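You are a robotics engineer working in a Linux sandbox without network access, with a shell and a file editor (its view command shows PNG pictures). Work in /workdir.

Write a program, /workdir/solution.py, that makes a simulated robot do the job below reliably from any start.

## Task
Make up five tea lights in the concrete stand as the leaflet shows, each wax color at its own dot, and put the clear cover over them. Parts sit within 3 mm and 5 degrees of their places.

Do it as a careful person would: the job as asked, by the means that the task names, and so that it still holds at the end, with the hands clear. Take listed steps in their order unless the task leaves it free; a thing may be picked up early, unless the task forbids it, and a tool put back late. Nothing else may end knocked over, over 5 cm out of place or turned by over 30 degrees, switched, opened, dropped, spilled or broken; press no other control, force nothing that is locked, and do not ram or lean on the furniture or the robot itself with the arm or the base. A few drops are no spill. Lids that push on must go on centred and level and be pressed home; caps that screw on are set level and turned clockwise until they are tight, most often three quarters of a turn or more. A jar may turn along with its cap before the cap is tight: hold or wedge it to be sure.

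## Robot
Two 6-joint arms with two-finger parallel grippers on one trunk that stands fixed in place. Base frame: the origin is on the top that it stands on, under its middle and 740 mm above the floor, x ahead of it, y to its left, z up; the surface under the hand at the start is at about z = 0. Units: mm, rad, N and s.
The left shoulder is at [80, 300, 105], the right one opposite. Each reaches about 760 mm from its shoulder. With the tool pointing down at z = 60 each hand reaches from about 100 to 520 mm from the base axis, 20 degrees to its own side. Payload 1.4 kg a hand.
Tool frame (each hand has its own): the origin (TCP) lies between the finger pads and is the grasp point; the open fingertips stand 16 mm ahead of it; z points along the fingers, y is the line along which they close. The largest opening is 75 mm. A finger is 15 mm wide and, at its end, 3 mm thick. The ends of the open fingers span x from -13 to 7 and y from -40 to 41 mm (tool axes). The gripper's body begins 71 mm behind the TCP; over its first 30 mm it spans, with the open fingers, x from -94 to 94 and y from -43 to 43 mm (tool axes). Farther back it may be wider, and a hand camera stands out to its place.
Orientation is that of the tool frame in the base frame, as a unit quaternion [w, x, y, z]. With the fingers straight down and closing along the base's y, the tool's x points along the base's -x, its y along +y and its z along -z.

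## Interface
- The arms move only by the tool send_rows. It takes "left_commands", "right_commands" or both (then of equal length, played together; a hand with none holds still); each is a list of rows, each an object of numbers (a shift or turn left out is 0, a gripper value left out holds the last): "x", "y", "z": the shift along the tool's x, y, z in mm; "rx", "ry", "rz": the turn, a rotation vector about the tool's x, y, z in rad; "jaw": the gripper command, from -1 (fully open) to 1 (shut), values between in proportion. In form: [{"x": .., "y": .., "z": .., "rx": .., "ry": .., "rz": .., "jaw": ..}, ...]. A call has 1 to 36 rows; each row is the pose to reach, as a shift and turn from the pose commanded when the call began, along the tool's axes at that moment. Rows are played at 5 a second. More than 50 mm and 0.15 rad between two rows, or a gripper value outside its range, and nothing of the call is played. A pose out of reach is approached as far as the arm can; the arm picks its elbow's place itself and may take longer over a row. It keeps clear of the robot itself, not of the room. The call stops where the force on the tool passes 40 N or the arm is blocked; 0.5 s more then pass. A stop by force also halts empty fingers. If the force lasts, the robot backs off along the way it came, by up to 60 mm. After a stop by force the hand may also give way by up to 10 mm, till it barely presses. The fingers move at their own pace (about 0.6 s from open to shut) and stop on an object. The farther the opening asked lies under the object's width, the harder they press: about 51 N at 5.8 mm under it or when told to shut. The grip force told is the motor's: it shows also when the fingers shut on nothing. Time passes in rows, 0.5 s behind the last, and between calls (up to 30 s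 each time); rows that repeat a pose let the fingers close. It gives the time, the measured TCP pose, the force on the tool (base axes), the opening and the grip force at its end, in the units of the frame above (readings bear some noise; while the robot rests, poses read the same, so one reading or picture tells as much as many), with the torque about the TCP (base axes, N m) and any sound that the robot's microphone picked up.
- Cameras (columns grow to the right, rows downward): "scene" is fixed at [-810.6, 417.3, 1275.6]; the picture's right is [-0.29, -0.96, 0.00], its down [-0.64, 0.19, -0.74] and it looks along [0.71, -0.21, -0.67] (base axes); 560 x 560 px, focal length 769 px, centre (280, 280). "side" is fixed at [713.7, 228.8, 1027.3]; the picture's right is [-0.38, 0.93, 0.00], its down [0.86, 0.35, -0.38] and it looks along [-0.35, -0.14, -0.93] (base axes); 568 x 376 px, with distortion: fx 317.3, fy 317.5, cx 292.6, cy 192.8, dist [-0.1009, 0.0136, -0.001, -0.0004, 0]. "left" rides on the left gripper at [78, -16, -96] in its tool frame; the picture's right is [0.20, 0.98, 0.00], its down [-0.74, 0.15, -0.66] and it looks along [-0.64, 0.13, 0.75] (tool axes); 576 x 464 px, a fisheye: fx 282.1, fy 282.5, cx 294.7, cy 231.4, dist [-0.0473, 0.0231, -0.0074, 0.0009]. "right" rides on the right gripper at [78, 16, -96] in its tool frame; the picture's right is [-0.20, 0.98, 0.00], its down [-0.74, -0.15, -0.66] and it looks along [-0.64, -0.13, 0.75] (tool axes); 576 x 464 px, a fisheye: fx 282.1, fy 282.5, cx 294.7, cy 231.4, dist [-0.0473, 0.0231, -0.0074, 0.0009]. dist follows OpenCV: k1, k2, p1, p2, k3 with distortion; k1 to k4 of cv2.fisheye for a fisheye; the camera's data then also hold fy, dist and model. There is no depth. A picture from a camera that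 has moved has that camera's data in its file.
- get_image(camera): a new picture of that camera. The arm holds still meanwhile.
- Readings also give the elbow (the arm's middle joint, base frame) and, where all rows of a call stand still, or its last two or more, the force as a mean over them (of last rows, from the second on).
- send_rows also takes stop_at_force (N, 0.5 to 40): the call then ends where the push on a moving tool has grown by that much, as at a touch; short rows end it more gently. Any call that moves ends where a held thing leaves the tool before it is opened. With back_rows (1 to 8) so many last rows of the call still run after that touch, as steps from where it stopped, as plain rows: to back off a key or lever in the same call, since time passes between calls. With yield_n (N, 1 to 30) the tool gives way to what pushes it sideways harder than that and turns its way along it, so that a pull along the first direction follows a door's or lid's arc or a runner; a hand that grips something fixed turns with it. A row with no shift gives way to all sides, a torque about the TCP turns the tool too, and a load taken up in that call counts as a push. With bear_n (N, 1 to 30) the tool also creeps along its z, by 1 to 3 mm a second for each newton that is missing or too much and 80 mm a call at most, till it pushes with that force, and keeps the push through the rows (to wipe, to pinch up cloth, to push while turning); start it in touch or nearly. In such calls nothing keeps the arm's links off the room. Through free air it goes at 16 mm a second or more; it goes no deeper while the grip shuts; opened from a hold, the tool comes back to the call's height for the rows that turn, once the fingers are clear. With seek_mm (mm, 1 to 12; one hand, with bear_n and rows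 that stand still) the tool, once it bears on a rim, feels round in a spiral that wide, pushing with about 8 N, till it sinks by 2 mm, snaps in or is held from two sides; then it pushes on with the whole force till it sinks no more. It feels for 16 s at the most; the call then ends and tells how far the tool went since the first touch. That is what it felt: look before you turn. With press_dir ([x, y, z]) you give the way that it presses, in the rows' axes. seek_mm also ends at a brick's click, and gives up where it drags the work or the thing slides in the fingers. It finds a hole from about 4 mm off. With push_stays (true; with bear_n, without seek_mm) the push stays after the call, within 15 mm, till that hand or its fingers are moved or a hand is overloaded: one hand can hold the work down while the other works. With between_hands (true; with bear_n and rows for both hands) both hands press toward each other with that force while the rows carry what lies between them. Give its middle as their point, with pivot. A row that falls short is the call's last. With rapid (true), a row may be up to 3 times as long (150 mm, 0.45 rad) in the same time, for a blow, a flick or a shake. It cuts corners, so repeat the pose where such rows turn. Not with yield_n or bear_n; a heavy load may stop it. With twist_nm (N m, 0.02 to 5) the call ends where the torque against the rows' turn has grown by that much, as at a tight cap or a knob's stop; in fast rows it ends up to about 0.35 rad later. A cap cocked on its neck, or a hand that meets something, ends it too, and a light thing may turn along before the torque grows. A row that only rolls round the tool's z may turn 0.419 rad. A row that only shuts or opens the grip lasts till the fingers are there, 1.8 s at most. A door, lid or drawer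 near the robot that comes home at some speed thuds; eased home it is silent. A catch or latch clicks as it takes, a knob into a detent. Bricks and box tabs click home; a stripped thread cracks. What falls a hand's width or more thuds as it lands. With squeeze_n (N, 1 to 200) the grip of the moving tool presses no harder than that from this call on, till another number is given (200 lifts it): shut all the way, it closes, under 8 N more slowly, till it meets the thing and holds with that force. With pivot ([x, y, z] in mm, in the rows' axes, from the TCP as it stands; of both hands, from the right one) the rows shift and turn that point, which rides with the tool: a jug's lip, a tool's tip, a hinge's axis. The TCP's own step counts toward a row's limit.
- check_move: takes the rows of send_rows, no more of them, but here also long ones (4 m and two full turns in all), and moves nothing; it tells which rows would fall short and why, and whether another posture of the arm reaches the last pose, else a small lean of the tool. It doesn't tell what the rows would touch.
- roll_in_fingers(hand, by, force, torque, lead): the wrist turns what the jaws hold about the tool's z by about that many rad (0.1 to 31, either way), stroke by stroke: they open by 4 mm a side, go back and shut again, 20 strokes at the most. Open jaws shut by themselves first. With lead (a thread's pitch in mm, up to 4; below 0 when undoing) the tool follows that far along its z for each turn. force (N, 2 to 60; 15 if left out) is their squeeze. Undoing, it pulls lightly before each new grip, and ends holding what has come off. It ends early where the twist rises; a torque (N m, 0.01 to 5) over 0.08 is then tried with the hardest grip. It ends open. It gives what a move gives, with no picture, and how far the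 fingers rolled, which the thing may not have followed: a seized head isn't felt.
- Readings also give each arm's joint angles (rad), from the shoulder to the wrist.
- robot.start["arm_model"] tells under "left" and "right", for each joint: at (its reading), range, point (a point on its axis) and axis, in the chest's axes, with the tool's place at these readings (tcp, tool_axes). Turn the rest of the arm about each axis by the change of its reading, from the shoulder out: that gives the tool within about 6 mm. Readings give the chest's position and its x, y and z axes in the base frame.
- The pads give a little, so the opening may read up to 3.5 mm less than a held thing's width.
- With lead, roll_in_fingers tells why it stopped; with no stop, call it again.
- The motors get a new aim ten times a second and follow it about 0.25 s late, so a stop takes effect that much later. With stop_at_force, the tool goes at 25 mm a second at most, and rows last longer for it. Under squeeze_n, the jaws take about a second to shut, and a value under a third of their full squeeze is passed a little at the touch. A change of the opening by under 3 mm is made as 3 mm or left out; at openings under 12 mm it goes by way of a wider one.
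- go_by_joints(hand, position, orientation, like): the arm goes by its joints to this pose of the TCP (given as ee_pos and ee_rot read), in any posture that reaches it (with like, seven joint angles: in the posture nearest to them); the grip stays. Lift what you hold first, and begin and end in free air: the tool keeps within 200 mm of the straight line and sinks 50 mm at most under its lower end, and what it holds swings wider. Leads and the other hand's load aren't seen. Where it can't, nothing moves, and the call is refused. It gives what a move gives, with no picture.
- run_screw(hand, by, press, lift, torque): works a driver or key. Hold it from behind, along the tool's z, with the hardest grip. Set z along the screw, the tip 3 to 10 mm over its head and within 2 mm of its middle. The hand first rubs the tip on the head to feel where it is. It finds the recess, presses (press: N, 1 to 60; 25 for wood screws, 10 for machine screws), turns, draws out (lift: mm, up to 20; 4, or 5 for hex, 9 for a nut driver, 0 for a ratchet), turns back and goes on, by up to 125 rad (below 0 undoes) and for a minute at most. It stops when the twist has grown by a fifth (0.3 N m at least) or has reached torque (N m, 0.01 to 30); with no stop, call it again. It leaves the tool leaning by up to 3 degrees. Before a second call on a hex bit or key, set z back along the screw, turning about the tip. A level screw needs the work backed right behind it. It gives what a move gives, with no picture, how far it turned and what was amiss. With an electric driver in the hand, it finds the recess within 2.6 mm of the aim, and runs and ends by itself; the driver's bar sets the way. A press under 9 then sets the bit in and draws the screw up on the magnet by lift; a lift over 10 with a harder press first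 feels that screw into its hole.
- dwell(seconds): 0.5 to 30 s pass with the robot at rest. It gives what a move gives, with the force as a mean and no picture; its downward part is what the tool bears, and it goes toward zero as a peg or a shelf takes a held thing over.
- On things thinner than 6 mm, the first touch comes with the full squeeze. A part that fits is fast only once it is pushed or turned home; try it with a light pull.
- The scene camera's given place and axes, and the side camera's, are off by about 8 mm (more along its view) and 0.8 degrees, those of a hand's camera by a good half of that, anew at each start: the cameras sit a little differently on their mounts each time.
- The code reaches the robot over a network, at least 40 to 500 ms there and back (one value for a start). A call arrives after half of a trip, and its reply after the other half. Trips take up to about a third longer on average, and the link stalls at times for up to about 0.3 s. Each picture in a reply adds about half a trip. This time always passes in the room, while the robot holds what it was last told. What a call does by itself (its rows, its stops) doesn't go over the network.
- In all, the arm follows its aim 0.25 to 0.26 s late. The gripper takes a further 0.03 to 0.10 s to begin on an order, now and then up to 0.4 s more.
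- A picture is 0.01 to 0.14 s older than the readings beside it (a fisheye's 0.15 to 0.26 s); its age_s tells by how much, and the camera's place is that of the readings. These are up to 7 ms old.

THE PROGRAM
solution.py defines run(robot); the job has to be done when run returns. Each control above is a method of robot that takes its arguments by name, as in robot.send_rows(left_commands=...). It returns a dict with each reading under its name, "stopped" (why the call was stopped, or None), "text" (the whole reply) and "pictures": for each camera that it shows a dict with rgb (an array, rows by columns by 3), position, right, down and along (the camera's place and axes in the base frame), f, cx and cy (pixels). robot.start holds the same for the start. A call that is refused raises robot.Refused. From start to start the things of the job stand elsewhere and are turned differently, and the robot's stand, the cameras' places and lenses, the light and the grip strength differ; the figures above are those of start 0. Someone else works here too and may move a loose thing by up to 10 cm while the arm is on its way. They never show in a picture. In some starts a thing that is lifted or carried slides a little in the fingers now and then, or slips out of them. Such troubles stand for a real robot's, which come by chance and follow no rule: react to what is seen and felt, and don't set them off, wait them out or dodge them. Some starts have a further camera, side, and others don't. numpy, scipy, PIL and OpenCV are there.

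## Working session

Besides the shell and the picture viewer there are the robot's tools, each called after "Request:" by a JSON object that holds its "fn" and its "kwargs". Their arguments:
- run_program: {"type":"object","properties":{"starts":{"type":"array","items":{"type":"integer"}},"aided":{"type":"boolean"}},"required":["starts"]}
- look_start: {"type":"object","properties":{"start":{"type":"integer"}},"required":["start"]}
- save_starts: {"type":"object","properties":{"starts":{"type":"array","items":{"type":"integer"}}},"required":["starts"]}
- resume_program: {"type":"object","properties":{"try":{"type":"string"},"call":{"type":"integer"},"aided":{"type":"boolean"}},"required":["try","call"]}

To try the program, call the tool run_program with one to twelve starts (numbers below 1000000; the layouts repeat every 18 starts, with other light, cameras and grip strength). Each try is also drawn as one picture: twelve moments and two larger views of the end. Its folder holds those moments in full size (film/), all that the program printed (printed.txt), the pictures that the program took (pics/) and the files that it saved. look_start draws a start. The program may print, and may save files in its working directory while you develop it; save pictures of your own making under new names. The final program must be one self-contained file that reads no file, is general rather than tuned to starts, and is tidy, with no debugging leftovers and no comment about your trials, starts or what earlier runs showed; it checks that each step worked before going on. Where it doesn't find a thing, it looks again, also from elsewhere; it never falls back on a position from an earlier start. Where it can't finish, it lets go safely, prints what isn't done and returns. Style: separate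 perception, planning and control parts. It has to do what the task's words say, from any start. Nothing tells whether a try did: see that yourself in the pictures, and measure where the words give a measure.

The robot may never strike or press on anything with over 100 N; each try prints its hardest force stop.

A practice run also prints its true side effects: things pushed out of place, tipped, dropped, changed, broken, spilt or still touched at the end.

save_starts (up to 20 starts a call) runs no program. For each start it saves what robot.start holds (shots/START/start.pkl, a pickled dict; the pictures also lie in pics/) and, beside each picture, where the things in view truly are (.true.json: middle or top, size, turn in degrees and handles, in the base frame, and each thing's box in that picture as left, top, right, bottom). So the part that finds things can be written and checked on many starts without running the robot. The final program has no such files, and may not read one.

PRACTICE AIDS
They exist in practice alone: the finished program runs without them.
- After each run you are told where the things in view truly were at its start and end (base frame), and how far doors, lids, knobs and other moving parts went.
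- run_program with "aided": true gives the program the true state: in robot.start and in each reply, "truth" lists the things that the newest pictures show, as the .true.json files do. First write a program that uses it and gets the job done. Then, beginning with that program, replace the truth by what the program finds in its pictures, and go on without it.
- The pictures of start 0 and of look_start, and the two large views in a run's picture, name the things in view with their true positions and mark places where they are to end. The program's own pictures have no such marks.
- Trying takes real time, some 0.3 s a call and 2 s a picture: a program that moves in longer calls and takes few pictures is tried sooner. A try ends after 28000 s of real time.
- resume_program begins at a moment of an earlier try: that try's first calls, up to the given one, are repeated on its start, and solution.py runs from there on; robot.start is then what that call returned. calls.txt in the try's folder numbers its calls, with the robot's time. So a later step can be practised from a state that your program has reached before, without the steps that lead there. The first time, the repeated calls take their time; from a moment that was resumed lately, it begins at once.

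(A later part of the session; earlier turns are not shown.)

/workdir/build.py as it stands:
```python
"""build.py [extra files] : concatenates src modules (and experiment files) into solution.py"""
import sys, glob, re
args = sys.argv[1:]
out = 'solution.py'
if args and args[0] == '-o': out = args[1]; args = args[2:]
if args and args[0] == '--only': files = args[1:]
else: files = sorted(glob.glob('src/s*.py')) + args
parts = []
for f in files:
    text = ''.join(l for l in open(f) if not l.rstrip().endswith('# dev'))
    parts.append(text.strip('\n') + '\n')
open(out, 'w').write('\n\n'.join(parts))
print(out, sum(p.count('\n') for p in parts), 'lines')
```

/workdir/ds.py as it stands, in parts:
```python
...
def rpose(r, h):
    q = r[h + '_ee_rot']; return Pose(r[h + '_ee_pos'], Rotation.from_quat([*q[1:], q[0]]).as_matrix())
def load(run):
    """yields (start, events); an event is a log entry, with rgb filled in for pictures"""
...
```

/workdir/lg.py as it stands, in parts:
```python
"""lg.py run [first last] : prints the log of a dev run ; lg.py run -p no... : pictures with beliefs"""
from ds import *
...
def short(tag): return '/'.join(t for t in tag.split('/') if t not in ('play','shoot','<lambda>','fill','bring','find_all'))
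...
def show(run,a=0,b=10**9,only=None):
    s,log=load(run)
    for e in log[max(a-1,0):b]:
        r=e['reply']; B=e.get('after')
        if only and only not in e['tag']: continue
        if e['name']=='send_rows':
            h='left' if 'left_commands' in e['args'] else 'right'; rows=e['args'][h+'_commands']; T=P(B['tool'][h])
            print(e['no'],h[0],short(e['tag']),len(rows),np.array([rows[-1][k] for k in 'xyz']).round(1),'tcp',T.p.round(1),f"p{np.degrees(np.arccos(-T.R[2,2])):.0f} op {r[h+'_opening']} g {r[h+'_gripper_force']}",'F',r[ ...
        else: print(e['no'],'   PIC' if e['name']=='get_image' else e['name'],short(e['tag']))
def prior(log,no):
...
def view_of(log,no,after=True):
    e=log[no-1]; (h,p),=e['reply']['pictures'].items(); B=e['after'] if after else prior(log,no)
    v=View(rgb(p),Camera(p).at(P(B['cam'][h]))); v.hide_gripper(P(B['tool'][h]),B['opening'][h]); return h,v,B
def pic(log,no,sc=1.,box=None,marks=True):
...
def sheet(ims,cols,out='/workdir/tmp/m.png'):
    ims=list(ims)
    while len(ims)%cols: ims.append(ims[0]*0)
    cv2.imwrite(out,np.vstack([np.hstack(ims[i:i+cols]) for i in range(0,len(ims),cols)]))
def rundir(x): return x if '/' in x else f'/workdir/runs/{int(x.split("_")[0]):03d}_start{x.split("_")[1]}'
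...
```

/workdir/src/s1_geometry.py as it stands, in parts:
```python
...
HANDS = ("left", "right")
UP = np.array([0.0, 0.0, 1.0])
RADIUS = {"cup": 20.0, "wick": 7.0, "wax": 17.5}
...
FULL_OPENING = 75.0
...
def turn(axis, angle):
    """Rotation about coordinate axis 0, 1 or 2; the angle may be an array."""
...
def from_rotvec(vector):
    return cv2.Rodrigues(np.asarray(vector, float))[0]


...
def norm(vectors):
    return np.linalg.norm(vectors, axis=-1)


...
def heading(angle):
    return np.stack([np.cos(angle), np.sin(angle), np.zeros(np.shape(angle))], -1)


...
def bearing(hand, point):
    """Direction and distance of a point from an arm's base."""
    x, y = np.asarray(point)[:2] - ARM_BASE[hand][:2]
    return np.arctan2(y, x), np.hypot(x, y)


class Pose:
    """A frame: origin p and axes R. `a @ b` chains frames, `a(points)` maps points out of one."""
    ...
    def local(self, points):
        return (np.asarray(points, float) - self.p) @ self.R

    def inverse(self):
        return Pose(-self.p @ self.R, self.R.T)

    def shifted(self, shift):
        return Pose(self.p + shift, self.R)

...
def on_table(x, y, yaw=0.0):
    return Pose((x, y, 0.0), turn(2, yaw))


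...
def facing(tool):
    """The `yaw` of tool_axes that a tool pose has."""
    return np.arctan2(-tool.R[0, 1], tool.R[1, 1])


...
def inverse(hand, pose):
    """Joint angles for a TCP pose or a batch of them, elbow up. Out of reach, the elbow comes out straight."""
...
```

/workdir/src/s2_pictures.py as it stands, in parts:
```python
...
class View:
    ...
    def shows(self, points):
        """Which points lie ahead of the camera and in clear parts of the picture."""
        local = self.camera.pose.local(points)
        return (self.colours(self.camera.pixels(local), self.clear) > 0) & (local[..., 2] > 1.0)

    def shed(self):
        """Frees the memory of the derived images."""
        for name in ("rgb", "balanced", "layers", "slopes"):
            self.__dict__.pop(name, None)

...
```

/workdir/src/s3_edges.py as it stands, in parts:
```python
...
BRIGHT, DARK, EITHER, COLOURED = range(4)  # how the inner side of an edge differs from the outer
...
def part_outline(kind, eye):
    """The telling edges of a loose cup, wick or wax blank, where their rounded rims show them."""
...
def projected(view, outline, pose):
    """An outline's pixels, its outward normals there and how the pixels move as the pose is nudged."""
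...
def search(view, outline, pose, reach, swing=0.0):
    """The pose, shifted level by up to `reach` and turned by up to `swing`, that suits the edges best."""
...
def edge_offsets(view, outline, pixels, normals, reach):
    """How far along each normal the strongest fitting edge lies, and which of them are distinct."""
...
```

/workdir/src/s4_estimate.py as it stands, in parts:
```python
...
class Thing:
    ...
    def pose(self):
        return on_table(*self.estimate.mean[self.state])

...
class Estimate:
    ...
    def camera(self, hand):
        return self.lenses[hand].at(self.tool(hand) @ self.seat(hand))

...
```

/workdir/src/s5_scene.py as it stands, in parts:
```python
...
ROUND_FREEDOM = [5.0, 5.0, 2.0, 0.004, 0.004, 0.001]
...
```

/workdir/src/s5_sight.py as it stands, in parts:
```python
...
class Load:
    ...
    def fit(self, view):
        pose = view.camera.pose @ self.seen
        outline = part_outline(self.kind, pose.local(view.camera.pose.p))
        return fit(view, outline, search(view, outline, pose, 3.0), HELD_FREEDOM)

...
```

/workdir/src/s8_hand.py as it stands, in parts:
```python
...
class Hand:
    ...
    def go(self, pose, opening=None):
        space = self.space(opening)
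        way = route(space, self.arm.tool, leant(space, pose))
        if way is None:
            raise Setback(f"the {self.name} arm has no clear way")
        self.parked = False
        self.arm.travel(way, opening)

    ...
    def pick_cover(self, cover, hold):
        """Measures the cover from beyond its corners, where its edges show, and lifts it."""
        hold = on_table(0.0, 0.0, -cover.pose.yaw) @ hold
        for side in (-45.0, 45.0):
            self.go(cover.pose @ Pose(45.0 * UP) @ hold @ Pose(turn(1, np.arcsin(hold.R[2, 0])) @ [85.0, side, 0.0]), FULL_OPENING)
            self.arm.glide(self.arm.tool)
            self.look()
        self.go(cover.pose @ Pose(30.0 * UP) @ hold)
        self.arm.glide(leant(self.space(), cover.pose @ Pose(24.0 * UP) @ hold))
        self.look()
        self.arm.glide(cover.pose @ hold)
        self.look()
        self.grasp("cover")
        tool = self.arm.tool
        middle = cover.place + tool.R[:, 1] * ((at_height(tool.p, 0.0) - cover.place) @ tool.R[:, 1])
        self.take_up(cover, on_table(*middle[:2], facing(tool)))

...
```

```bash
cd /workdir && python3 - <<'E'
p='/workdir/src/s8_hand.py'; s=open(p).read()
s=s.replace("self.go(cover.pose @ Pose(45.0 * UP) @ hold @ Pose(turn(1, np.arcsin(hold.R[2, 0])) @ [85.0, side, 0.0]), FULL_OPENING)","self.go(cover.pose @ hold.shifted(turn(2, facing(hold)) @ [-85.0, side, 45.0]), FULL_OPENING)")
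open(p,'w').write(s)
E
python3 build.py exp/dev.py
```

```text
solution.py 1953 lines
```

Request:
{"fn": "run_program", "kwargs": {"starts": [2,3,5,9,13,16], "aided": true}}

```text
start 2: the program ran to its end; ended at 367 s after 219 calls; force stops 0; side effects: tea cover is still touched; picture: runs/013_start2/film.png
truly, at the start (base frame, mm): concrete tea light stand middle [389.0, 176.0, 9.0], turned -136.0 degrees; tea light cup middle [640.0, 392.0, 11.0], turned -82.0 degrees; tea light cup middle [339.0, 343.0, 11.0], turned 24.0 degrees; tea light cup middle [686.0, 288.0, 11.0], turned -132.0 degrees; tea light cup middle [416.0, 311.0, 11.0], turned -20.0 degrees; tea light cup middle [440.0, 501.0, 11.0], turned -42.0 degrees; tea light wick middle [336.0, 274.0, 16.0], turned 134.0 degrees; tea light wick middle [605.0, 196.0, 16.0], turned 3.0 degrees; tea light wick middle [281.0, 172.0, 16.0], turned 179.0 degrees; tea light wick middle [252.0, 298.0, 16.0], turned 3.0 degrees; tea light wick middle [184.0, 9.0, 16.0], turned -173.0 degrees; pink wax blank middle [217.0, 245.0, 10.0], turned 141.0 degrees; yellow wax blank middle [198.0, 86.0, 10.0], turned -162.0 degrees; green wax blank middle [295.0, -76.0, 10.0], turned 136.0 degrees; blue wax blank middle [250.0, -31.0, 10.0], turned 153.0 degrees; purple wax blank middle [168.0, -116.0, 10.0], turned 40.0 degrees
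truly, at the end (base frame, mm): concrete tea light stand middle [389.0, 176.0, 9.0], turned -136.0 degrees; tea light cup middle [640.0, 392.0, 11.0], turned -82.0 degrees; tea light cup middle [355.0, 143.0, 21.0], turned -15.0 degrees; tea light cup middle [686.0, 288.0, 11.0], turned -132.0 degrees; tea light cup middle [320.0, 108.0, 21.0], turned -71.0 degrees; tea light cup middle [440.0, 501.0, 11.0], turned -42.0 degrees; tea light wick middle [605.0, 196.0, 16.0], turned 3.0 degrees; tea light wick middle [320.0, 109.0, 28.0], turned 168.0 degrees; tea light wick middle [252.0, 298.0, 16.0], turned 3.0 degrees; tea light wick middle [184.0, 9.0, 16.0], turned -173.0 degrees; pink wax blank middle [217.0, 245.0, 10.0], turned 141.0 degrees; yellow wax blank middle [198.0, 86.0, 10.0], turned -162.0 degrees; green wax blank middle [295.0, -76.0, 10.0], turned 136.0 degrees; blue wax blank middle [355.0, 143.0, 23.0], turned -147.0 degrees; purple wax blank middle [321.0, 109.0, 23.0], turned -176.0 degrees; clear dust cover middle [390.0, 172.0, 72.0], turned -136.0 degrees
the cup isn't seen where it was
the cup isn't seen where it was
the cup isn't seen where it was
the cup isn't seen where it was
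the cup isn't seen where it was
[3, 3, 0, 0, 0]
Traceback (most recent call last):
  File "solution.py", line 1936, in run
    self.close()
    ~~~~~~~~~~^^
  File "solution.py", line 1929, in close
    hand.put_cover(transfer.yaw)
    ~~~~~~~~~~~~~~^^^^^^^^^^^^^^
  File "solution.py", line 1840, in put_cover
    self.sight(stand)
    ~~~~~~~~~~^^^^^^^
  File "solution.py", line 1732, in sight
    raise Setback(f"the {thing.kind} isn't seen where it was")
<run_path>.Setback: the stand isn't seen where it was
[219 calls 338s cpu 36s 196MB vm]

start 3: the program ran to its end; ended at 409 s after 257 calls; force stops 0; side effects: tea cover is still touched; picture: runs/013_start3/film.png
truly, at the start (base frame, mm): concrete tea light stand middle [303.0, 215.0, 9.0], turned -87.0 degrees; tea light cup middle [176.0, 373.0, 11.0], turned 171.0 degrees; tea light cup middle [249.0, 660.0, 11.0], turned 48.0 degrees; tea light cup middle [432.0, 590.0, 11.0], turned 119.0 degrees; tea light cup middle [200.0, 79.0, 11.0], turned 174.0 degrees; tea light cup middle [322.0, 436.0, 11.0], turned -116.0 degrees; tea light wick middle [145.0, 92.0, 16.0], turned -35.0 degrees; tea light wick middle [403.0, 164.0, 16.0], turned 4.0 degrees; tea light wick middle [367.0, 30.0, 16.0], turned 141.0 degrees; tea light wick middle [214.0, 32.0, 16.0], turned 56.0 degrees; tea light wick middle [178.0, 305.0, 16.0], turned 143.0 degrees; pink wax blank middle [514.0, -8.0, 10.0], turned -80.0 degrees; yellow wax blank middle [462.0, -215.0, 10.0], turned -107.0 degrees; green wax blank middle [271.0, 39.0, 10.0], turned -77.0 degrees; blue wax blank middle [162.0, -23.0, 10.0], turned -72.0 degrees; purple wax blank middle [522.0, 214.0, 10.0], turned -91.0 degrees
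truly, at the end (base frame, mm): concrete tea light stand middle [302.0, 215.0, 9.0], turned -87.0 degrees; tea light cup middle [305.0, 168.0, 21.0], turned 88.0 degrees; tea light cup middle [249.0, 660.0, 11.0], turned 48.0 degrees; tea light cup middle [432.0, 590.0, 11.0], turned 119.0 degrees; tea light cup middle [307.0, 120.0, 21.0], turned -174.0 degrees; tea light cup middle [303.0, 215.0, 21.0], turned -163.0 degrees; tea light wick middle [145.0, 92.0, 16.0], turned -35.0 degrees; pink wax blank middle [514.0, -8.0, 10.0], turned -80.0 degrees; yellow wax blank middle [462.0, -215.0, 10.0], turned -107.0 degrees; green wax blank middle [303.0, 215.0, 23.0], turned -65.0 degrees; blue wax blank middle [305.0, 167.0, 23.0], turned -36.0 degrees; purple wax blank middle [307.0, 120.0, 23.0], turned -6.0 degrees; clear dust cover middle [307.0, 213.0, 48.0], turned 93.0 degrees; leaflet middle [666.0, 217.0, 133.0], turned -94.0 degrees
the cup isn't seen where it was
the cup isn't seen where it was
[3, 3, 3, 0, 0]
Traceback (most recent call last):
  File "solution.py", line 1929, in close
    hand.put_cover(transfer.yaw)
    ~~~~~~~~~~~~~~^^^^^^^^^^^^^^
  File "solution.py", line 1842, in put_cover
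    self.line_up(stand, lambda: over(AIM_HEIGHT["cover"], 2.0, 0.07), 1.0)
    ~~~~~~~~~~~~^^^^^^^^^^^^^^^^^^^^^^^^^^^^^^^^^^^^^^^^^^^^^^^^^^^^^^^^^^
  File "solution.py", line 1738, in line_up
    self.sight(thing)
    ~~~~~~~~~~^^^^^^^
  File "solution.py", line 1732, in sight
    raise Setback(f"the {thing.kind} isn't seen where it was")
<run_path>.Setback: the stand isn't seen where it was
[257 calls 380s cpu 36s 225MB vm]

start 5: the program ran to its end; ended at 407 s after 218 calls; force stops 0; side effects: tea cover is still touched; picture: runs/013_start5/film.png
truly, at the start (base frame, mm): concrete tea light stand middle [316.0, 163.0, 9.0], turned 48.0 degrees; tea light cup middle [640.0, 247.0, 11.0], turned 89.0 degrees; tea light cup middle [350.0, 343.0, 11.0], turned -108.0 degrees; tea light cup middle [401.0, 389.0, 11.0], turned 49.0 degrees; tea light cup middle [491.0, 445.0, 11.0], turned 166.0 degrees; tea light cup middle [552.0, 297.0, 11.0], turned 179.0 degrees; tea light wick middle [458.0, 100.0, 16.0], turned 99.0 degrees; tea light wick middle [295.0, 252.0, 16.0], turned -40.0 degrees; tea light wick middle [38.0, 137.0, 16.0], turned -12.0 degrees; tea light wick middle [167.0, 3.0, 16.0], turned 154.0 degrees; pink wax blank middle [228.0, 256.0, 10.0], turned 148.0 degrees; yellow wax blank middle [126.0, 126.0, 10.0], turned 127.0 degrees; green wax blank middle [243.0, -91.0, 10.0], turned -142.0 degrees; blue wax blank middle [209.0, -33.0, 10.0], turned -95.0 degrees; purple wax blank middle [151.0, 50.0, 10.0], turned -53.0 degrees; clear dust cover middle [360.0, 86.0, 21.0], turned -135.0 degrees
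truly, at the end (base frame, mm): concrete tea light stand middle [316.0, 163.0, 9.0], turned 48.0 degrees; tea light cup middle [640.0, 247.0, 11.0], turned 89.0 degrees; tea light cup middle [251.0, 92.0, 21.0], turned -160.0 degrees; tea light cup middle [283.0, 127.0, 21.0], turned -8.0 degrees; tea light cup middle [491.0, 445.0, 11.0], turned 166.0 degrees; tea light cup middle [552.0, 297.0, 11.0], turned 179.0 degrees; tea light wick middle [252.0, 91.0, 28.0], turned -78.0 degrees; tea light wick middle [38.0, 137.0, 16.0], turned -12.0 degrees; tea light wick middle [111.0, -17.0, 16.0], turned 39.0 degrees; tea light wick middle [167.0, 3.0, 16.0], turned 154.0 degrees; pink wax blank middle [251.0, 92.0, 23.0], turned 77.0 degrees; yellow wax blank middle [283.0, 127.0, 23.0], turned -161.0 degrees; green wax blank middle [243.0, -91.0, 10.0], turned -142.0 degrees; blue wax blank middle [209.0, -33.0, 10.0], turned -95.0 degrees; purple wax blank middle [151.0, 50.0, 10.0], turned -53.0 degrees; clear dust cover middle [314.0, 160.0, 74.0], turned -133.0 degrees
the cup isn't seen where it was
the cup isn't seen where it was
the cup isn't seen where it was
the cup isn't seen where it was
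the cup isn't seen where it was
[3, 3, 0, 0, 0]
Traceback (most recent call last):
  File "solution.py", line 1936, in run
    self.close()
    ~~~~~~~~~~^^
  File "solution.py", line 1929, in close
    hand.put_cover(transfer.yaw)
    ~~~~~~~~~~~~~~^^^^^^^^^^^^^^
  File "solution.py", line 1840, in put_cover
    self.sight(stand)
    ~~~~~~~~~~^^^^^^^
  File "solution.py", line 1732, in sight
    raise Setback(f"the {thing.kind} isn't seen where it was")
<run_path>.Setback: the stand isn't seen where it was
[218 calls 372s cpu 36s 281MB vm]

start 9: the program ran to its end; ended at 512 s after 288 calls; force stops 0; side effects: tea cover is still touched; picture: runs/013_start9/film.png
truly, at the start (base frame, mm): concrete tea light stand middle [425.0, 179.0, 9.0], turned -137.0 degrees; tea light cup middle [305.0, 317.0, 11.0], turned -132.0 degrees; tea light cup middle [667.0, 403.0, 11.0], turned 108.0 degrees; tea light cup middle [383.0, 404.0, 11.0], turned 58.0 degrees; tea light cup middle [403.0, 312.0, 11.0], turned 140.0 degrees; tea light cup middle [578.0, 311.0, 11.0], turned 83.0 degrees; tea light wick middle [533.0, 518.0, 16.0], turned -163.0 degrees; tea light wick middle [260.0, 166.0, 16.0], turned 72.0 degrees; tea light wick middle [209.0, 173.0, 16.0], turned 31.0 degrees; tea light wick middle [232.0, 214.0, 16.0], turned 2.0 degrees; tea light wick middle [327.0, -21.0, 16.0], turned -122.0 degrees; pink wax blank middle [232.0, -18.0, 10.0], turned -88.0 degrees; yellow wax blank middle [80.0, -83.0, 10.0], turned 172.0 degrees; green wax blank middle [275.0, -101.0, 10.0], turned -84.0 degrees; blue wax blank middle [323.0, -226.0, 10.0], turned -175.0 degrees; purple wax blank middle [349.0, 245.0, 10.0], turned 55.0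 degrees
truly, at the end (base frame, mm): concrete tea light stand middle [425.0, 180.0, 9.0], turned -137.0 degrees; tea light cup middle [390.0, 147.0, 21.0], turned -170.0 degrees; tea light cup middle [694.0, 327.0, 11.0], turned 114.0 degrees; tea light cup middle [425.0, 179.0, 21.0], turned 16.0 degrees; tea light cup middle [355.0, 114.0, 21.0], turned 100.0 degrees; tea light cup middle [578.0, 311.0, 11.0], turned 83.0 degrees; tea light wick middle [355.0, 113.0, 28.0], turned 83.0 degrees; tea light wick middle [425.0, 179.0, 28.0], turned 72.0 degrees; tea light wick middle [390.0, 146.0, 28.0], turned 3.0 degrees; tea light wick middle [327.0, -21.0, 16.0], turned -122.0 degrees; pink wax blank middle [232.0, -18.0, 10.0], turned -88.0 degrees; yellow wax blank middle [80.0, -83.0, 10.0], turned 172.0 degrees; green wax blank middle [454.0, 209.0, 28.0], turned -61.0 degrees; blue wax blank middle [404.0, 164.0, 42.0], turned -136.0 degrees; purple wax blank middle [355.0, 114.0, 23.0], turned 55.0 degrees; clear dust cover middle [511.0, 129.0, 65.0], turned -142.0 degrees
the cup isn't seen where it was
the cup isn't seen where it was
the cup isn't seen where it was
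the cup isn't seen where it was
the cup isn't seen where it was
the right arm was stopped on its way (it fell short)
the stand isn't seen where it was
[3, 2, 2, 0, 0]
Traceback (most recent call last):
  File "solution.py", line 1936, in run
    self.close()
    ~~~~~~~~~~^^
  File "solution.py", line 1929, in close
    hand.put_cover(transfer.yaw)
    ~~~~~~~~~~~~~~^^^^^^^^^^^^^^
  File "solution.py", line 1839, in put_cover
    self.go(over(CARRY_HEIGHT["cover"]))
            ~~~~^^^^^^^^^^^^^^^^^^^^^^^
  File "solution.py", line 1836, in over
    frame = on_table(*stand.place[:2], yaw + wrap(stand.pose.yaw - yaw, np.pi))
                      ^^^^^^^^^^^
AttributeError: 'NoneType' object has no attribute 'place'
[288 calls 470s cpu 38s 196MB vm]

start 13: the program ran to its end; ended at 599 s after 325 calls; force stops 0; side effects: tea cover is still touched; picture: runs/013_start13/film.png
truly, at the start (base frame, mm): concrete tea light stand middle [344.0, 200.0, 9.0], turned -90.0 degrees; tea light cup middle [228.0, 282.0, 11.0], turned -145.0 degrees; tea light cup middle [275.0, 212.0, 11.0], turned 97.0 degrees; tea light cup middle [410.0, 652.0, 11.0], turned -153.0 degrees; tea light cup middle [154.0, 464.0, 11.0], turned -88.0 degrees; tea light cup middle [340.0, 461.0, 11.0], turned 39.0 degrees; tea light wick middle [414.0, 326.0, 16.0], turned 157.0 degrees; tea light wick middle [398.0, 487.0, 16.0], turned -6.0 degrees; tea light wick middle [271.0, 91.0, 16.0], turned -4.0 degrees; tea light wick middle [187.0, 154.0, 16.0], turned -81.0 degrees; tea light wick middle [452.0, 190.0, 16.0], turned -150.0 degrees; pink wax blank middle [479.0, -152.0, 10.0], turned -48.0 degrees; yellow wax blank middle [221.0, 50.0, 10.0], turned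 -40.0 degrees; green wax blank middle [291.0, -257.0, 10.0], turned -120.0 degrees; blue wax blank middle [160.0, 288.0, 10.0], turned -64.0 degrees; purple wax blank middle [325.0, -130.0, 10.0], turned 113.0 degrees
truly, at the end (base frame, mm): concrete tea light stand middle [344.0, 200.0, 9.0], turned -90.0 degrees; tea light cup middle [344.0, 152.0, 21.0], turned -158.0 degrees; tea light cup middle [343.0, 104.0, 21.0], turned 85.0 degrees; tea light cup middle [410.0, 652.0, 11.0], turned -153.0 degrees; tea light cup middle [344.0, 248.0, 21.0], turned -164.0 degrees; tea light cup middle [343.0, 200.0, 21.0], turned -11.0 degrees; tea light wick middle [398.0, 487.0, 16.0], turned -6.0 degrees; tea light wick middle [343.0, 103.0, 28.0], turned 137.0 degrees; pink wax blank middle [479.0, -152.0, 10.0], turned -48.0 degrees; yellow wax blank middle [344.0, 248.0, 23.0], turned -17.0 degrees; green wax blank middle [343.0, 201.0, 23.0], turned -30.0 degrees; blue wax blank middle [343.0, 152.0, 23.0], turned -136.0 degrees; purple wax blank middle [325.0, -130.0, 10.0], turned 113.0 degrees; clear dust cover middle [435.0, 114.0, 21.0], turned 93.0 degrees; leaflet middle [662.0, 218.0, 133.0], turned -86.0 degrees
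the cup isn't seen where it was
the wax isn't seen where it was
the wax isn't seen where it was
[2, 3, 3, 3, 0]
Traceback (most recent call last):
  File "solution.py", line 1928, in close
    hand.pick_cover(cover, transfer.hold)
    ~~~~~~~~~~~~~~~^^^^^^^^^^^^^^^^^^^^^^
  File "solution.py", line 1781, in pick_cover
    self.arm.glide(cover.pose @ hold)
    ~~~~~~~~~~~~~~^^^^^^^^^^^^^^^^^^^
  File "solution.py", line 1656, in glide
    self.move(lead + [forward(self.hand, inverse(self.hand, aim) + share * amplitudes) for aim, share in zip(way, FADE)])
    ~~~~~~~~~^^^^^^^^^^^^^^^^^^^^^^^^^^^^^^^^^^^^^^^^^^^^^^^^^^^^^^^^^^^^^^^^^^^^^^^^^^^^^^^^^^^^^^^^^^^^^^^^^^^^^^^^^^^^
  File "solution.py", line 1637, in move
    raise Setback(f"the {self.hand} arm was stopped on its way ({stopped})")
<run_path>.Setback: the left arm was stopped on its way (it fell short)
[325 calls 528s cpu 38s 185MB vm]

start 16: the program ran to its end; ended at 998 s after 419 calls; force stops 0; side effects: tea cover is still touched; picture: runs/013_start16/film.png
truly, at the start (base frame, mm): concrete tea light stand middle [349.0, -17.0, 9.0], turned -94.0 degrees; tea light cup middle [321.0, 322.0, 11.0], turned -106.0 degrees; tea light cup middle [297.0, 159.0, 11.0], turned 172.0 degrees; tea light cup middle [391.0, 314.0, 11.0], turned -146.0 degrees; tea light cup middle [87.0, 108.0, 11.0], turned -19.0 degrees; tea light cup middle [154.0, 43.0, 11.0], turned 89.0 degrees; tea light wick middle [448.0, -126.0, 16.0], turned -113.0 degrees; tea light wick middle [192.0, 330.0, 16.0], turned -115.0 degrees; tea light wick middle [276.0, 73.0, 16.0], turned 60.0 degrees; tea light wick middle [510.0, -107.0, 16.0], turned -141.0 degrees; tea light wick middle [167.0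, -68.0, 16.0], turned 145.0 degrees; pink wax blank middle [363.0, -247.0, 10.0], turned -93.0 degrees; yellow wax blank middle [540.0, -257.0, 10.0], turned -31.0 degrees; green wax blank middle [118.0, -34.0, 10.0], turned -1.0 degrees; blue wax blank middle [435.0, -285.0, 10.0], turned 29.0 degrees; purple wax blank middle [288.0, -276.0, 10.0], turned -119.0 degrees
truly, at the end (base frame, mm): concrete tea light stand middle [349.0, -16.0, 9.0], turned -94.0 degrees; tea light cup middle [352.0, 32.0, 21.0], turned -158.0 degrees; tea light cup middle [343.0, -113.0, 26.0], turned -112.0 degrees; tea light cup middle [348.0, -16.0, 21.0], turned -148.0 degrees; tea light cup middle [345.0, -64.0, 21.0], turned -20.0 degrees; tea light cup middle [448.0, -203.0, 20.0], turned -22.0 degrees; tea light wick middle [192.0, 330.0, 16.0], turned -115.0 degrees; tea light wick middle [348.0, -16.0, 28.0], turned 64.0 degrees; tea light wick middle [352.0, 31.0, 28.0], turned 133.0 degrees; pink wax blank middle [363.0, -247.0, 10.0], turned -93.0 degrees; yellow wax blank middle [352.0, 31.0, 23.0], turned 26.0 degrees; green wax blank middle [347.0, -16.0, 23.0], turned 35.0 degrees; blue wax blank middle [345.0, -64.0, 23.0], turned 65.0 degrees; purple wax blank middle [341.0, -111.0, 38.0], turned -84.0 degrees; clear dust cover middle [352.0, -18.0, 44.0], turned -94.0 degrees; leaflet middle [663.0, 46.0, 133.0], turned -94.0 degrees
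the stand isn't seen where it was
the right arm was stopped on its way (it fell short)
[3, 3, 3, 3, 0]
Traceback (most recent call last):
  File "solution.py", line 1929, in close
    hand.put_cover(transfer.yaw)
    ~~~~~~~~~~~~~~^^^^^^^^^^^^^^
  File "solution.py", line 1842, in put_cover
    self.line_up(stand, lambda: over(AIM_HEIGHT["cover"], 2.0, 0.07), 1.0)
    ~~~~~~~~~~~~^^^^^^^^^^^^^^^^^^^^^^^^^^^^^^^^^^^^^^^^^^^^^^^^^^^^^^^^^^
  File "solution.py", line 1738, in line_up
    self.sight(thing)
    ~~~~~~~~~~^^^^^^^
  File "solution.py", line 1732, in sight
    raise Setback(f"the {thing.kind} isn't seen where it was")
<run_path>.Setback: the stand isn't seen where it was
[419 calls 814s cpu 58s 191MB vm]
```

```bash
cd /workdir && cat > tmp/f1.py <<'E'
import sys; sys.path.insert(0,'/workdir')
from lg import *
# double looks = failed sights
for r in sys.argv[1:]:
    s,log=load(rundir(r))
    print(r,[(e['no'],short(e['tag']).replace('/sight/look','')) for a,e in zip(log,log[1:]) if a['name']==e['name']=='get_image' and a['tag']==e['tag']])
E
python3 tmp/f1.py 13_2 13_3 13_5 13_9 13_13 13_16; python3 lg.py 13_2 46 100 | cut -c1-140
```

```text
13_2 [(92, 'pick/line_up'), (97, 'pick'), (102, 'pick/line_up'), (109, 'pick/line_up'), (116, 'pick/line_up'), (219, 'close/put_cover')]
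13_3 [(111, 'pick/line_up'), (116, 'pick'), (257, 'close/put_cover/line_up')]
13_5 [(90, 'pick'), (93, 'pick'), (98, 'pick/line_up'), (101, 'pick/line_up'), (106, 'pick'), (111, 'pick/line_up'), (218, 'close/put_cover')]
13_9 [(75, 'pick/line_up'), (95, 'pick/line_up'), (104, 'pick/line_up'), (120, 'pick'), (125, 'pick/line_up'), (132, 'pick/line_up'), (139, 'pick/line_up'), (247, 'put_in'), (272, 'put_in')]
13_13 [(115, 'pick/line_up'), (135, 'pick'), (224, 'pick/line_up'), (313, 'pick/line_up')]
13_16 [(112, 'put_in'), (277, 'put_in/line_up'), (419, 'close/put_cover/line_up')]
46 l pick/line_up/glide/move 13 [-0.8 -0.3 14.2] tcp [393.2 333.8  27. ] p3 op 17.1 g 0.0 F [-0.5, 0.9, -0.7] 
47    PIC pick/line_up/sight/look
48 l pick/line_up/glide/move 13 [-0.5  0.2 -0.8] tcp [395.  333.7  28.9] p3 op 17.1 g 0.1 F [-3.8, -0.9, 0.8] 
49    PIC pick/line_up/sight/look
50 l pick/grasp/grip 6 [0. 0. 0.] tcp [394.7 333.9  29. ] p3 op 3.2 g 9.1 F [0.6, 0.8, 0.4] 
51    PIC pick/sight/look
52 l pick/take_up/rise/travel/move 5 [  2.9  -0.7 -50.1] tcp [394.5 333.9  74.5] p3 op 3.2 g 9.3 F [-0.3, 0.3, -0.7] 
53    PIC pick/take_up/look
54 l put_in/go/travel/move 9 [ 113.7 -189.2   15.4] tcp [317.3 129.7  70.2] p3 op 3.2 g 9.6 F [2.2, -1.0, -0.1] 
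55    PIC put_in/sight/look
56 l put_in/line_up/glide/move 13 [-1.2  1.1 19.1] tcp [317.3 129.7  51. ] p3 op 3.2 g 9.1 F [0.1, -0.6, -0.9] 
57    PIC put_in/line_up/sight/look
58 l put_in/line_up/glide/move 13 [ 0.2 -0.8 -0.4] tcp [316.2 129.2  52.3] p3 op 3.2 g 9.5 F [-0.7, 0.6, -0.4] 
59    PIC put_in/line_up/sight/look
60 l put_in/glide/move 13 [-0.6  0.3 10.6] tcp [317.4 129.   41.7] p3 op 3.2 g 10.0 F [0.9, -0.3, -0.5] 
61    PIC put_in/look
62 l put_in/release/grip 2 [0. 0. 0.] tcp [317.1 128.7  41.6] p3 op 13.3 g 0.1 F [-0.3, -0.5, 0.9] 
63 l put_in/withdraw/travel/move 4 [  0.4  -0.2 -27.7] tcp [317.1 128.3  65.9] p4 op 13.3 g 0.1 F [0.3, -0.6, -1.5] 
64    PIC put_in/look
65 l pick/go/travel/move 10 [146.2 189.9   5.8] tcp [318.8 364.7  66.3] p4 op 17.1 g 0.0 F [1.8, 0.5, -0.5] 
66    PIC pick/sight/look
67 l pick/line_up/glide/move 13 [-1.4 -0.4 23.4] tcp [317.6 365.9  42.9] p3 op 17.1 g 0.1 F [-0.7, 0.6, 0.2] 
68    PIC pick/line_up/sight/look
69 l pick/line_up/glide/move 13 [ 0.   1.2 14.2] tcp [316.4 365.2  29.2] p3 op 17.1 g 0.1 F [-1.1, -0.5, -0.7] 
70    PIC pick/line_up/sight/look
71 l pick/grasp/grip 6 [0. 0. 0.] tcp [316.2 365.5  29.3] p3 op 2.9 g 8.5 F [-1.4, 0.4, -0.1] 
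72    PIC pick/sight/look
73 l pick/take_up/rise/travel/move 5 [  3.2  -1.5 -50.5] tcp [315.7 365.6  76.3] p3 op 3.2 g 8.6 F [-0.3, -0.8, -1.5] 
74    PIC pick/take_up/look
75 l put_in/go/travel/move 9 [   5.3 -204.1   10.5] tcp [347.3 166.9  72.4] p3 op 3.2 g 8.7 F [-3.0, 1.8, -1.4] 
76    PIC put_in/sight/look
77 l put_in/line_up/glide/move 13 [-0.7  0.  19.1] tcp [346.1 165.4  52.3] p3 op 3.2 g 8.8 F [-1.8, 0.8, 0.0] 
78    PIC put_in/line_up/sight/look
79 l put_in/line_up/glide/move 13 [-0.5  0.1 -0.2] tcp [347.2 164.9  52. ] p3 op 3.2 g 8.5 F [-1.8, 0.9, -0.3] 
80    PIC put_in/line_up/sight/look
81 l put_in/glide/move 13 [-0.6 -0.2 10.5] tcp [347.3 165.   41.2] p3 op 3.2 g 8.7 F [0.1, 0.1, -0.4] 
82    PIC put_in/look
83 l put_in/release/grip 2 [0. 0. 0.] tcp [347.5 164.7  41. ] p3 op 13.0 g 0.1 F [-0.6, 0.1, 0.5] 
84 l put_in/withdraw/travel/move 4 [  0.7  -0.3 -27.6] tcp [347.2 164.8  65.2] p3 op 13.0 g 0.1 F [-1.5, 0.6, -1.4] 
85    PIC put_in/look
86 l pick/go/travel/move 18 [-210.9  269.9  -11.1] tcp [654.3 313.2  64.5] p39 op 17.1 g 0.1 F [-1.4, -0.4, 0.9] 
87    PIC pick/sight/look
88 l pick/line_up/glide/move 13 [ 7.6 -0.6 22.2] tcp [661.5 314.4  42.7] p39 op 17.1 g 0.0 F [0.6, 0.6, 0.4] 
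89    PIC pick/line_up/sight/look
90 l pick/line_up/glide/move 13 [2.7 0.7 2.9] tcp [660.3 314.7  33.9] p39 op 17.1 g 0.0 F [-10.7, 1.1, -1.2] 
91    PIC pick/line_up/sight/look
92    PIC pick/line_up/sight/look
93 l release/grip 2 [0. 0. 0.] tcp [659.9 314.7  34.6] p39 op 17.1 g 0.0 F [0.4, -1.1, 0.1] 
94 l withdraw/travel/move 4 [-10.6  -0.3 -28.7] tcp [651.3 315.7  60.7] p39 op 17.1 g 0.0 F [-0.8, -0.8, 0.0] 
95 l pick/go/travel/move 14 [ 196.4  187.4 -163.1] tcp [406.7 511.6  64.1] p3 op 17.1 g 0.1 F [10.7, 6.7, 2.8] 
96    PIC pick/sight/look
97    PIC pick/sight/look
98 l pick/go/travel/move 10 [  23.6 -221.     6.1] tcp [603.  413.9  64.6] p30 op 17.1 g 0.0 F [-3.8, -1.1, -0.4] 
99    PIC pick/sight/look
100 l pick/line_up/glide/move 13 [ 5.7 -0.3 22.5] tcp [609.1 415.9  43.5] p31 op 17.1 g 0.1 F [-1.6, -0.1, 0.4] 
```

```bash
cd /workdir && python3 lg.py 13_2 -z 87 89 91 96 101 108
```

```text
(no output)
```

View /workdir/tmp/m.png

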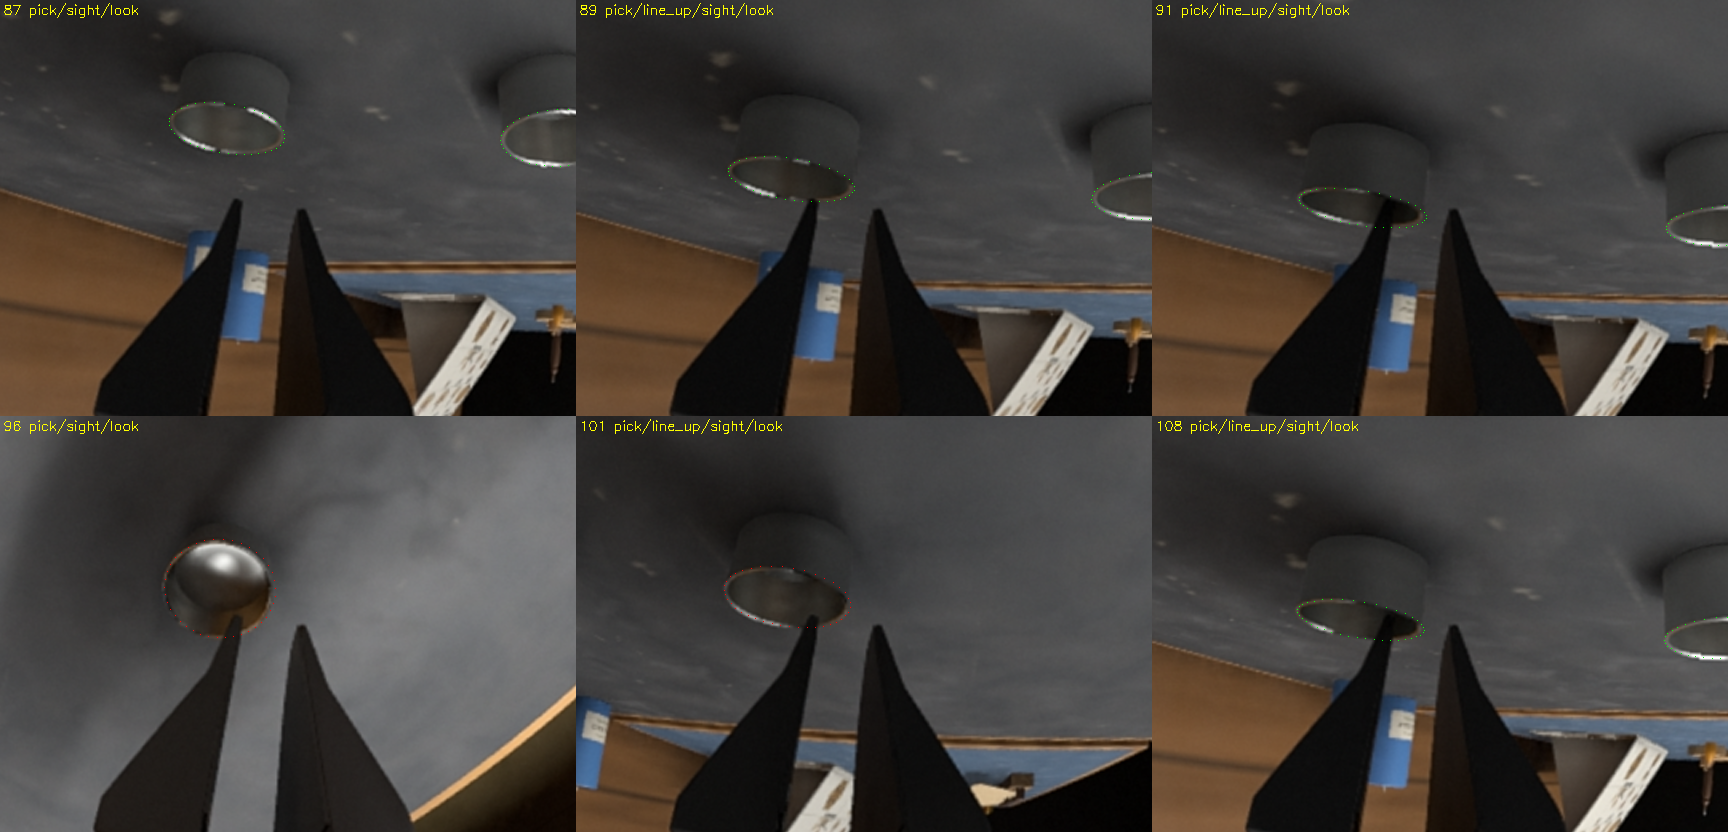

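```bash
cd /workdir && cat > tmp/g1.py <<'E'
import sys; sys.path.insert(0,'/workdir')
from lg import *
def chain(r):
    s,log=load(rundir(r)); cmd={h:rpose(s,h) for h in HANDS}; out=[]
    for e in log:
        if e['name']!='send_rows': continue
        h='left' if 'left_commands' in e['args'] else 'right'; rows=e['args'][h+'_commands']; w=rows[-1]
        cmd[h]=cmd[h]@Pose([w[k] for k in 'xyz'],from_rotvec([w['r'+k] for k in 'xyz']))
        rd=rpose(e['reply'],h); out.append((e,h,cmd[h],rd))
        if e['reply']['stopped'] or norm(rd.p-cmd[h].p)>14: cmd[h]=rd
    return out
if __name__=='__main__':
  if len(sys.argv)>2:
    for e,h,c,rd in chain(sys.argv[1]):
        if int(sys.argv[2])<=e['no']<=int(sys.argv[3]):
            a,r=bearing(h,rd.p); print(e['no'],h[0],short(e['tag']),round(r),((rd.p-c.p)@turn(2,a)).round(1),((inverse(h,rd)-inverse(h,c))*1e3).round(0),inverse(h,rd).round(2))
  else:
    for r in ('13_2','13_3','13_5','13_9','13_13','13_16'):
        D=[(bearing(h,rd.p)[1],*((rd.p-c.p)@turn(2,bearing(h,rd.p)[0])),*(1e3*(inverse(h,rd)-inverse(h,c)))) for e,h,c,rd in chain(r) if 'glide' in e['tag'] and 'cover' not in e['tag'] and h=='left']
        D=np.array(D)
        for a,b in ((0,250),(250,350),(350,480),(480,800)):
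            d=D[(D[:,0]>a)&(D[:,0]<=b),1:]
            if len(d)>2: print(r,a,len(d),d.mean(0).round(1)[:3],d.std(0).round(1)[:3],d.mean(0).round(0)[3:],d.std(0).round(0)[3:])
E
python3 tmp/g1.py; python3 tmp/g1.py 13_2 84 120
```

```text
13_2 250 26 [-0.5 -0.2 -0.8] [0.5 0.4 0.5] [-1.  1.  2. -1. -1. -2.] [1. 2. 3. 2. 1. 1.]
13_2 350 5 [ 0.  -0.4 -0.6] [0.6 0.4 0.2] [-0.  1.  0. -1.  1. -1.] [1. 1. 2. 2. 2. 1.]
13_2 480 5 [-0.4  0.1 -0.2] [0.4 0.5 2.2] [-1. -3.  6. -3. -2. -0.] [1. 4. 8. 6. 1. 1.]
13_3 0 5 [-0.   0.  -0.3] [0.5 0.3 0.2] [ 1.  1.  1. -1.  1. -0.] [1. 1. 1. 1. 2. 1.]
13_3 250 29 [ 0.  -0.1 -0.8] [0.4 0.4 0.4] [-0.  1.  1. -2.  0.  0.] [1. 2. 3. 2. 1. 2.]
13_3 350 7 [-0.  -0.2 -0.3] [0.3 0.3 1.1] [-1.  0.  1. -1. -1.  0.] [1. 2. 3. 3. 2. 2.]
13_5 0 7 [-0.  -0.   0.4] [0.7 0.3 0.6] [ 1.  0. -2.  2.  0. -1.] [2. 3. 2. 3. 3. 2.]
13_5 250 25 [-0.2 -0.2 -0.1] [0.8 0.4 0.6] [-0.  2. -2.  3.  0. -2.] [1. 3. 3. 2. 2. 1.]
13_5 480 3 [-0.7  0.5 -0.4] [0.3 0.6 0. ] [ 1. -0.  1.  2.  0.  0.] [1. 3. 7. 7. 0. 1.]
13_9 0 8 [-0.3 -0.1 -0. ] [0.3 0.2 0.3] [ 0.  1. -1.  2.  1. -0.] [1. 1. 2. 2. 1. 2.]
13_9 250 16 [-0.5  0.2 -0.5] [0.4 0.3 0.5] [ 0.  1.  1.  1. -1. -1.] [1. 2. 3. 2. 1. 2.]
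13_9 350 17 [-0.1  0.  -0.6] [0.6 0.4 0.6] [ 0.  2.  0.  0. -0. -1.] [1. 2. 5. 4. 1. 1.]
13_9 480 4 [-0.5  0.4 -0.7] [0.3 0.1 1.4] [ 0.  1. -1.  2. -2.  0.] [1. 2. 2. 1. 2. 0.]
13_13 0 11 [-0.4 -0.3 -0.8] [0.4 0.3 0.3] [-1.  0.  3. -3.  1.  0.] [2. 2. 2. 2. 1. 3.]
13_13 250 38 [-0.  -0.5 -0.3] [0.6 0.5 1.8] [-1. -0.  2. -2.  1. -0.] [1. 4. 4. 4. 2. 2.]
13_13 350 6 [-0.3 -0.6 -0.8] [0.6 0.3 0.4] [-2. -1.  4. -3. -1. -1.] [1. 1. 2. 2. 1. 2.]
13_16 250 6 [-0.4  0.2 -0.2] [0.1 0.3 0.3] [ 1.  1.  1.  1.  0. -2.] [1. 2. 2. 2. 1. 1.]
13_16 350 13 [-0.2  0.  -0.5] [0.4 0.7 0.7] [ 0.  1.  0.  0.  0. -0.] [2. 2. 4. 3. 1. 2.]
84 l put_in/withdraw/travel/move 331 [-1.2 -0.1 -4.6] [-0.  8.  9. -6. -1. -1.] [-0.43  0.47  1.49  1.24  0.02  0.02]
86 l pick/go/travel/move 610 [1.  0.1 3.1] [ -1.   2. -15.   8.  -4.  -2.] [0.02 0.97 0.74 0.73 0.03 0.05]
88 l pick/line_up/glide/move 618 [ 0. -0.  3.] [-1. -3. -5.  5. -3. -1.] [0.02 1.01 0.75 0.68 0.03 0.05]
90 l pick/line_up/glide/move 617 [-0.7 -0.6 -2.3] [-2.  1.  6. -3. -3. -1.] [0.02 1.02 0.76 0.66 0.03 0.05]
93 l release/grip 617 [-0.4  0.6 -1.9] [ 0. -1.  8. -5. -3. -2.] [0.02 1.02 0.76 0.66 0.03 0.05]
94 l withdraw/travel/move 608 [ 0.6  1.8 -4.6] [ 2.  6.  6. -9. -2.  0.] [0.02 0.96 0.77 0.71 0.03 0.05]
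95 l pick/go/travel/move 416 [ 0.9  0.6 -2.3] [-1.  9. -6. -0. -4.  5.] [ 0.59  0.79  0.96  1.42  0.03 -0.61]
98 l pick/go/travel/move 569 [-0.2 -0.5  0.7] [ -0.   5. -13.  11.   0.  -6.] [ 0.17  0.97  0.67  0.97 -0.11 -0.18]
100 l pick/line_up/glide/move 576 [0.  0.2 1.7] [ -0. -10.  14. -10.  -2.   1.] [ 0.17  0.99  0.74  0.89 -0.11 -0.17]
103 l release/grip 576 [0.  0.2 1.7] [ -0. -10.  14. -10.  -2.   1.] [ 0.17  0.99  0.74  0.89 -0.11 -0.17]
104 l withdraw/travel/move 570 [-0.5  0.7 -7.5] [  1.   6.  16. -12.   1.   2.] [ 0.17  0.97  0.7   0.95 -0.11 -0.17]
105 l pick/go/travel/move 606 [-3.5  3.2 -1.6] [ 4. -7. 15.  5. -5. -3.] [0.02 0.97 0.76 0.73 0.03 0.05]
107 l pick/line_up/glide/move 617 [-1.   0.8 -2.6] [ 1. -3. 15. -9. -1.  1.] [0.02 1.03 0.75 0.67 0.03 0.05]
110 l release/grip 617 [-1.   0.8 -2.6] [ 1. -3. 15. -9. -1.  1.] [0.02 1.03 0.75 0.67 0.03 0.05]
111 l withdraw/travel/move 607 [-0.7  0.2 -6.1] [ -0.   0.  21. -16.  -2.   0.] [0.02 0.97 0.76 0.72 0.03 0.05]
112 l pick/go/travel/move 573 [ 2.1 -2.1  0.6] [-3.  4. -8. -3.  3.  1.] [ 0.17  0.98  0.66  0.97 -0.11 -0.17]
114 l pick/line_up/glide/move 576 [-0.3 -0.1 -0.7] [-1.  2. -2.  2. -3. -0.] [ 0.17  1.    0.71  0.91 -0.11 -0.17]
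117 l release/grip 576 [-0.3 -0.1 -0.7] [-1.  2. -2.  2. -3. -0.] [ 0.17  1.    0.71  0.91 -0.11 -0.17]
118 l withdraw/travel/move 569 [-1.3  0.8 -6.9] [ 1.  4. 16. -8. -1.  3.] [ 0.17  0.98  0.68  0.97 -0.11 -0.17]
119 l pick/go/travel/move 256 [ 0.6  0.8 -0.4] [ 0.  0.  0. -3. -7. -8.] [-0.51  0.18  1.88  1.14  0.02 -0.05]
```

```bash
cd /workdir && cat > tmp/c1.py <<'E'
import sys; sys.path.insert(0,'/workdir')
from lg import *
import dataclasses
rng=np.random.default_rng(0); R=[]
def stats(v,T,reach):
    o=part_outline('cup',T.local(v.camera.pose.p))
    if v.shows(T(o.points)).mean()<.6: return None
    f=fit(v,o,search(v,o,T,reach),ROUND_FREEDOM)
    o=o[v.shows(f.pose(o.points))]
    if len(o)<10: return None
    px,n,_=projected(v,o,f.pose); e=dataclasses.replace(o,look=o.look*0+EITHER); off,d=edge_offsets(v,e,px,n,1.5)
    off2,d2=edge_offsets(v,o,px,n,1.5)
    return f.support,((d&(abs(off)<1.2))|(d2&(abs(off2)<1.))).mean(),norm(f.pose.p-T.p)
for r in ('13_2','13_3','13_5','13_9','13_13','13_16'):
    s,log=load(rundir(r))
    for e in log:
        if e['name']=='get_image' and 'pick' in e['tag'] and e['no']<150:
            h,v,B=view_of(log,e['no']); eye=v.camera.pose.p
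            for k,c,x,hi,m in B['things']:
                T=on_table(*x)
                if k=='cup' and norm(eye-T.p)<230:
                    a=stats(v,T,5.)
                    if a: R.append((1,*a,e['no'],int(r.split('_')[1])))
                    for j in range(3):
                        T2=T.shifted(70*heading(rng.uniform(0,7)))
                        if min(norm(T2.p[:2]-y[2][:2])-(45 if y[0] in RADIUS else 150) for y in B['things'])>0:
                            a=stats(v,T2,8.)
                            if a: R.append((0,*a,e['no'],int(r.split('_')[1])))
            v.shed(); [p.pop('rgb',0) for p in e['reply']['pictures'].values()]
R=np.array(R)
for t in (1,0):
    d=R[R[:,0]==t]; print(t,len(d),np.percentile(d[:,1],[0,2,10,50,90,98,100]),np.percentile(d[:,2],[0,2,10,50,90,98,100]))
d=R[R[:,0]==1]; print(d[np.argsort(d[:,2])[:14]])
d=R[R[:,0]==0]; print(d[np.argsort(-d[:,2])[:8]])
E
python3 tmp/c1.py
```

```text
1 165 [0.12 0.27 0.56 0.85 1.   1.   1.  ] [0.12 0.41 0.66 0.88 1.   1.   1.  ]
0 302 [0.   0.   0.   0.05 0.15 0.23 0.3 ] [0.   0.   0.   0.05 0.17 0.29 0.4 ]
[[  1.     0.12   0.12   6.54 119.     9.  ]
 [  1.     0.25   0.32   6.06 102.     2.  ]
 [  1.     0.25   0.36   8.94 115.     2.  ]
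 [  1.     0.38   0.41   3.71  97.     2.  ]
 [  1.     0.25   0.42   7.34 125.     9.  ]
 [  1.     0.41   0.44   8.83 139.     9.  ]
 [  1.     0.36   0.44   5.95 101.     2.  ]
 [  1.     0.38   0.5    2.99  96.     2.  ]
 [  1.     0.43   0.51   1.9  111.     3.  ]
 [  1.     0.51   0.53   0.66 115.     3.  ]
 [  1.     0.35   0.53   9.92 138.     9.  ]
 [  1.     0.54   0.56   0.4  116.     3.  ]
 [  1.     0.43   0.57   1.79 110.     3.  ]
 [  1.     0.46   0.58   2.02  51.     9.  ]]
[[  0.     0.15   0.4    6.48 139.     9.  ]
 [  0.     0.16   0.35   8.61 122.     9.  ]
 [  0.     0.3    0.33   9.71 136.     9.  ]
 [  0.     0.2    0.33  10.61 139.     9.  ]
 [  0.     0.28   0.33   5.11 108.     2.  ]
 [  0.     0.25   0.3    6.82 119.     9.  ]
 [  0.     0.24   0.29   6.38 138.     9.  ]
 [  0.     0.25   0.29   8.17 124.     9.  ]]
```

```bash
cd /workdir && cat > tmp/c2.py <<'E'
import sys; sys.path.insert(0,'/workdir')
from lg import *
ims=[]
for r,nos in (('13_9',(119,125,139,51,103,131)),('13_2',(101,96)),('13_3',(111,115)),('13_5',(90,98))):
    s,log=load(rundir(r))
    for n in nos:
        im=pic(log,n,3.,(190,130,340,260),marks=False); im=(255*(im/255.)**.6).astype(np.uint8); ims.append(im)
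sheet(ims,4)
E
python3 tmp/c2.py
```

```text
(no output)
```

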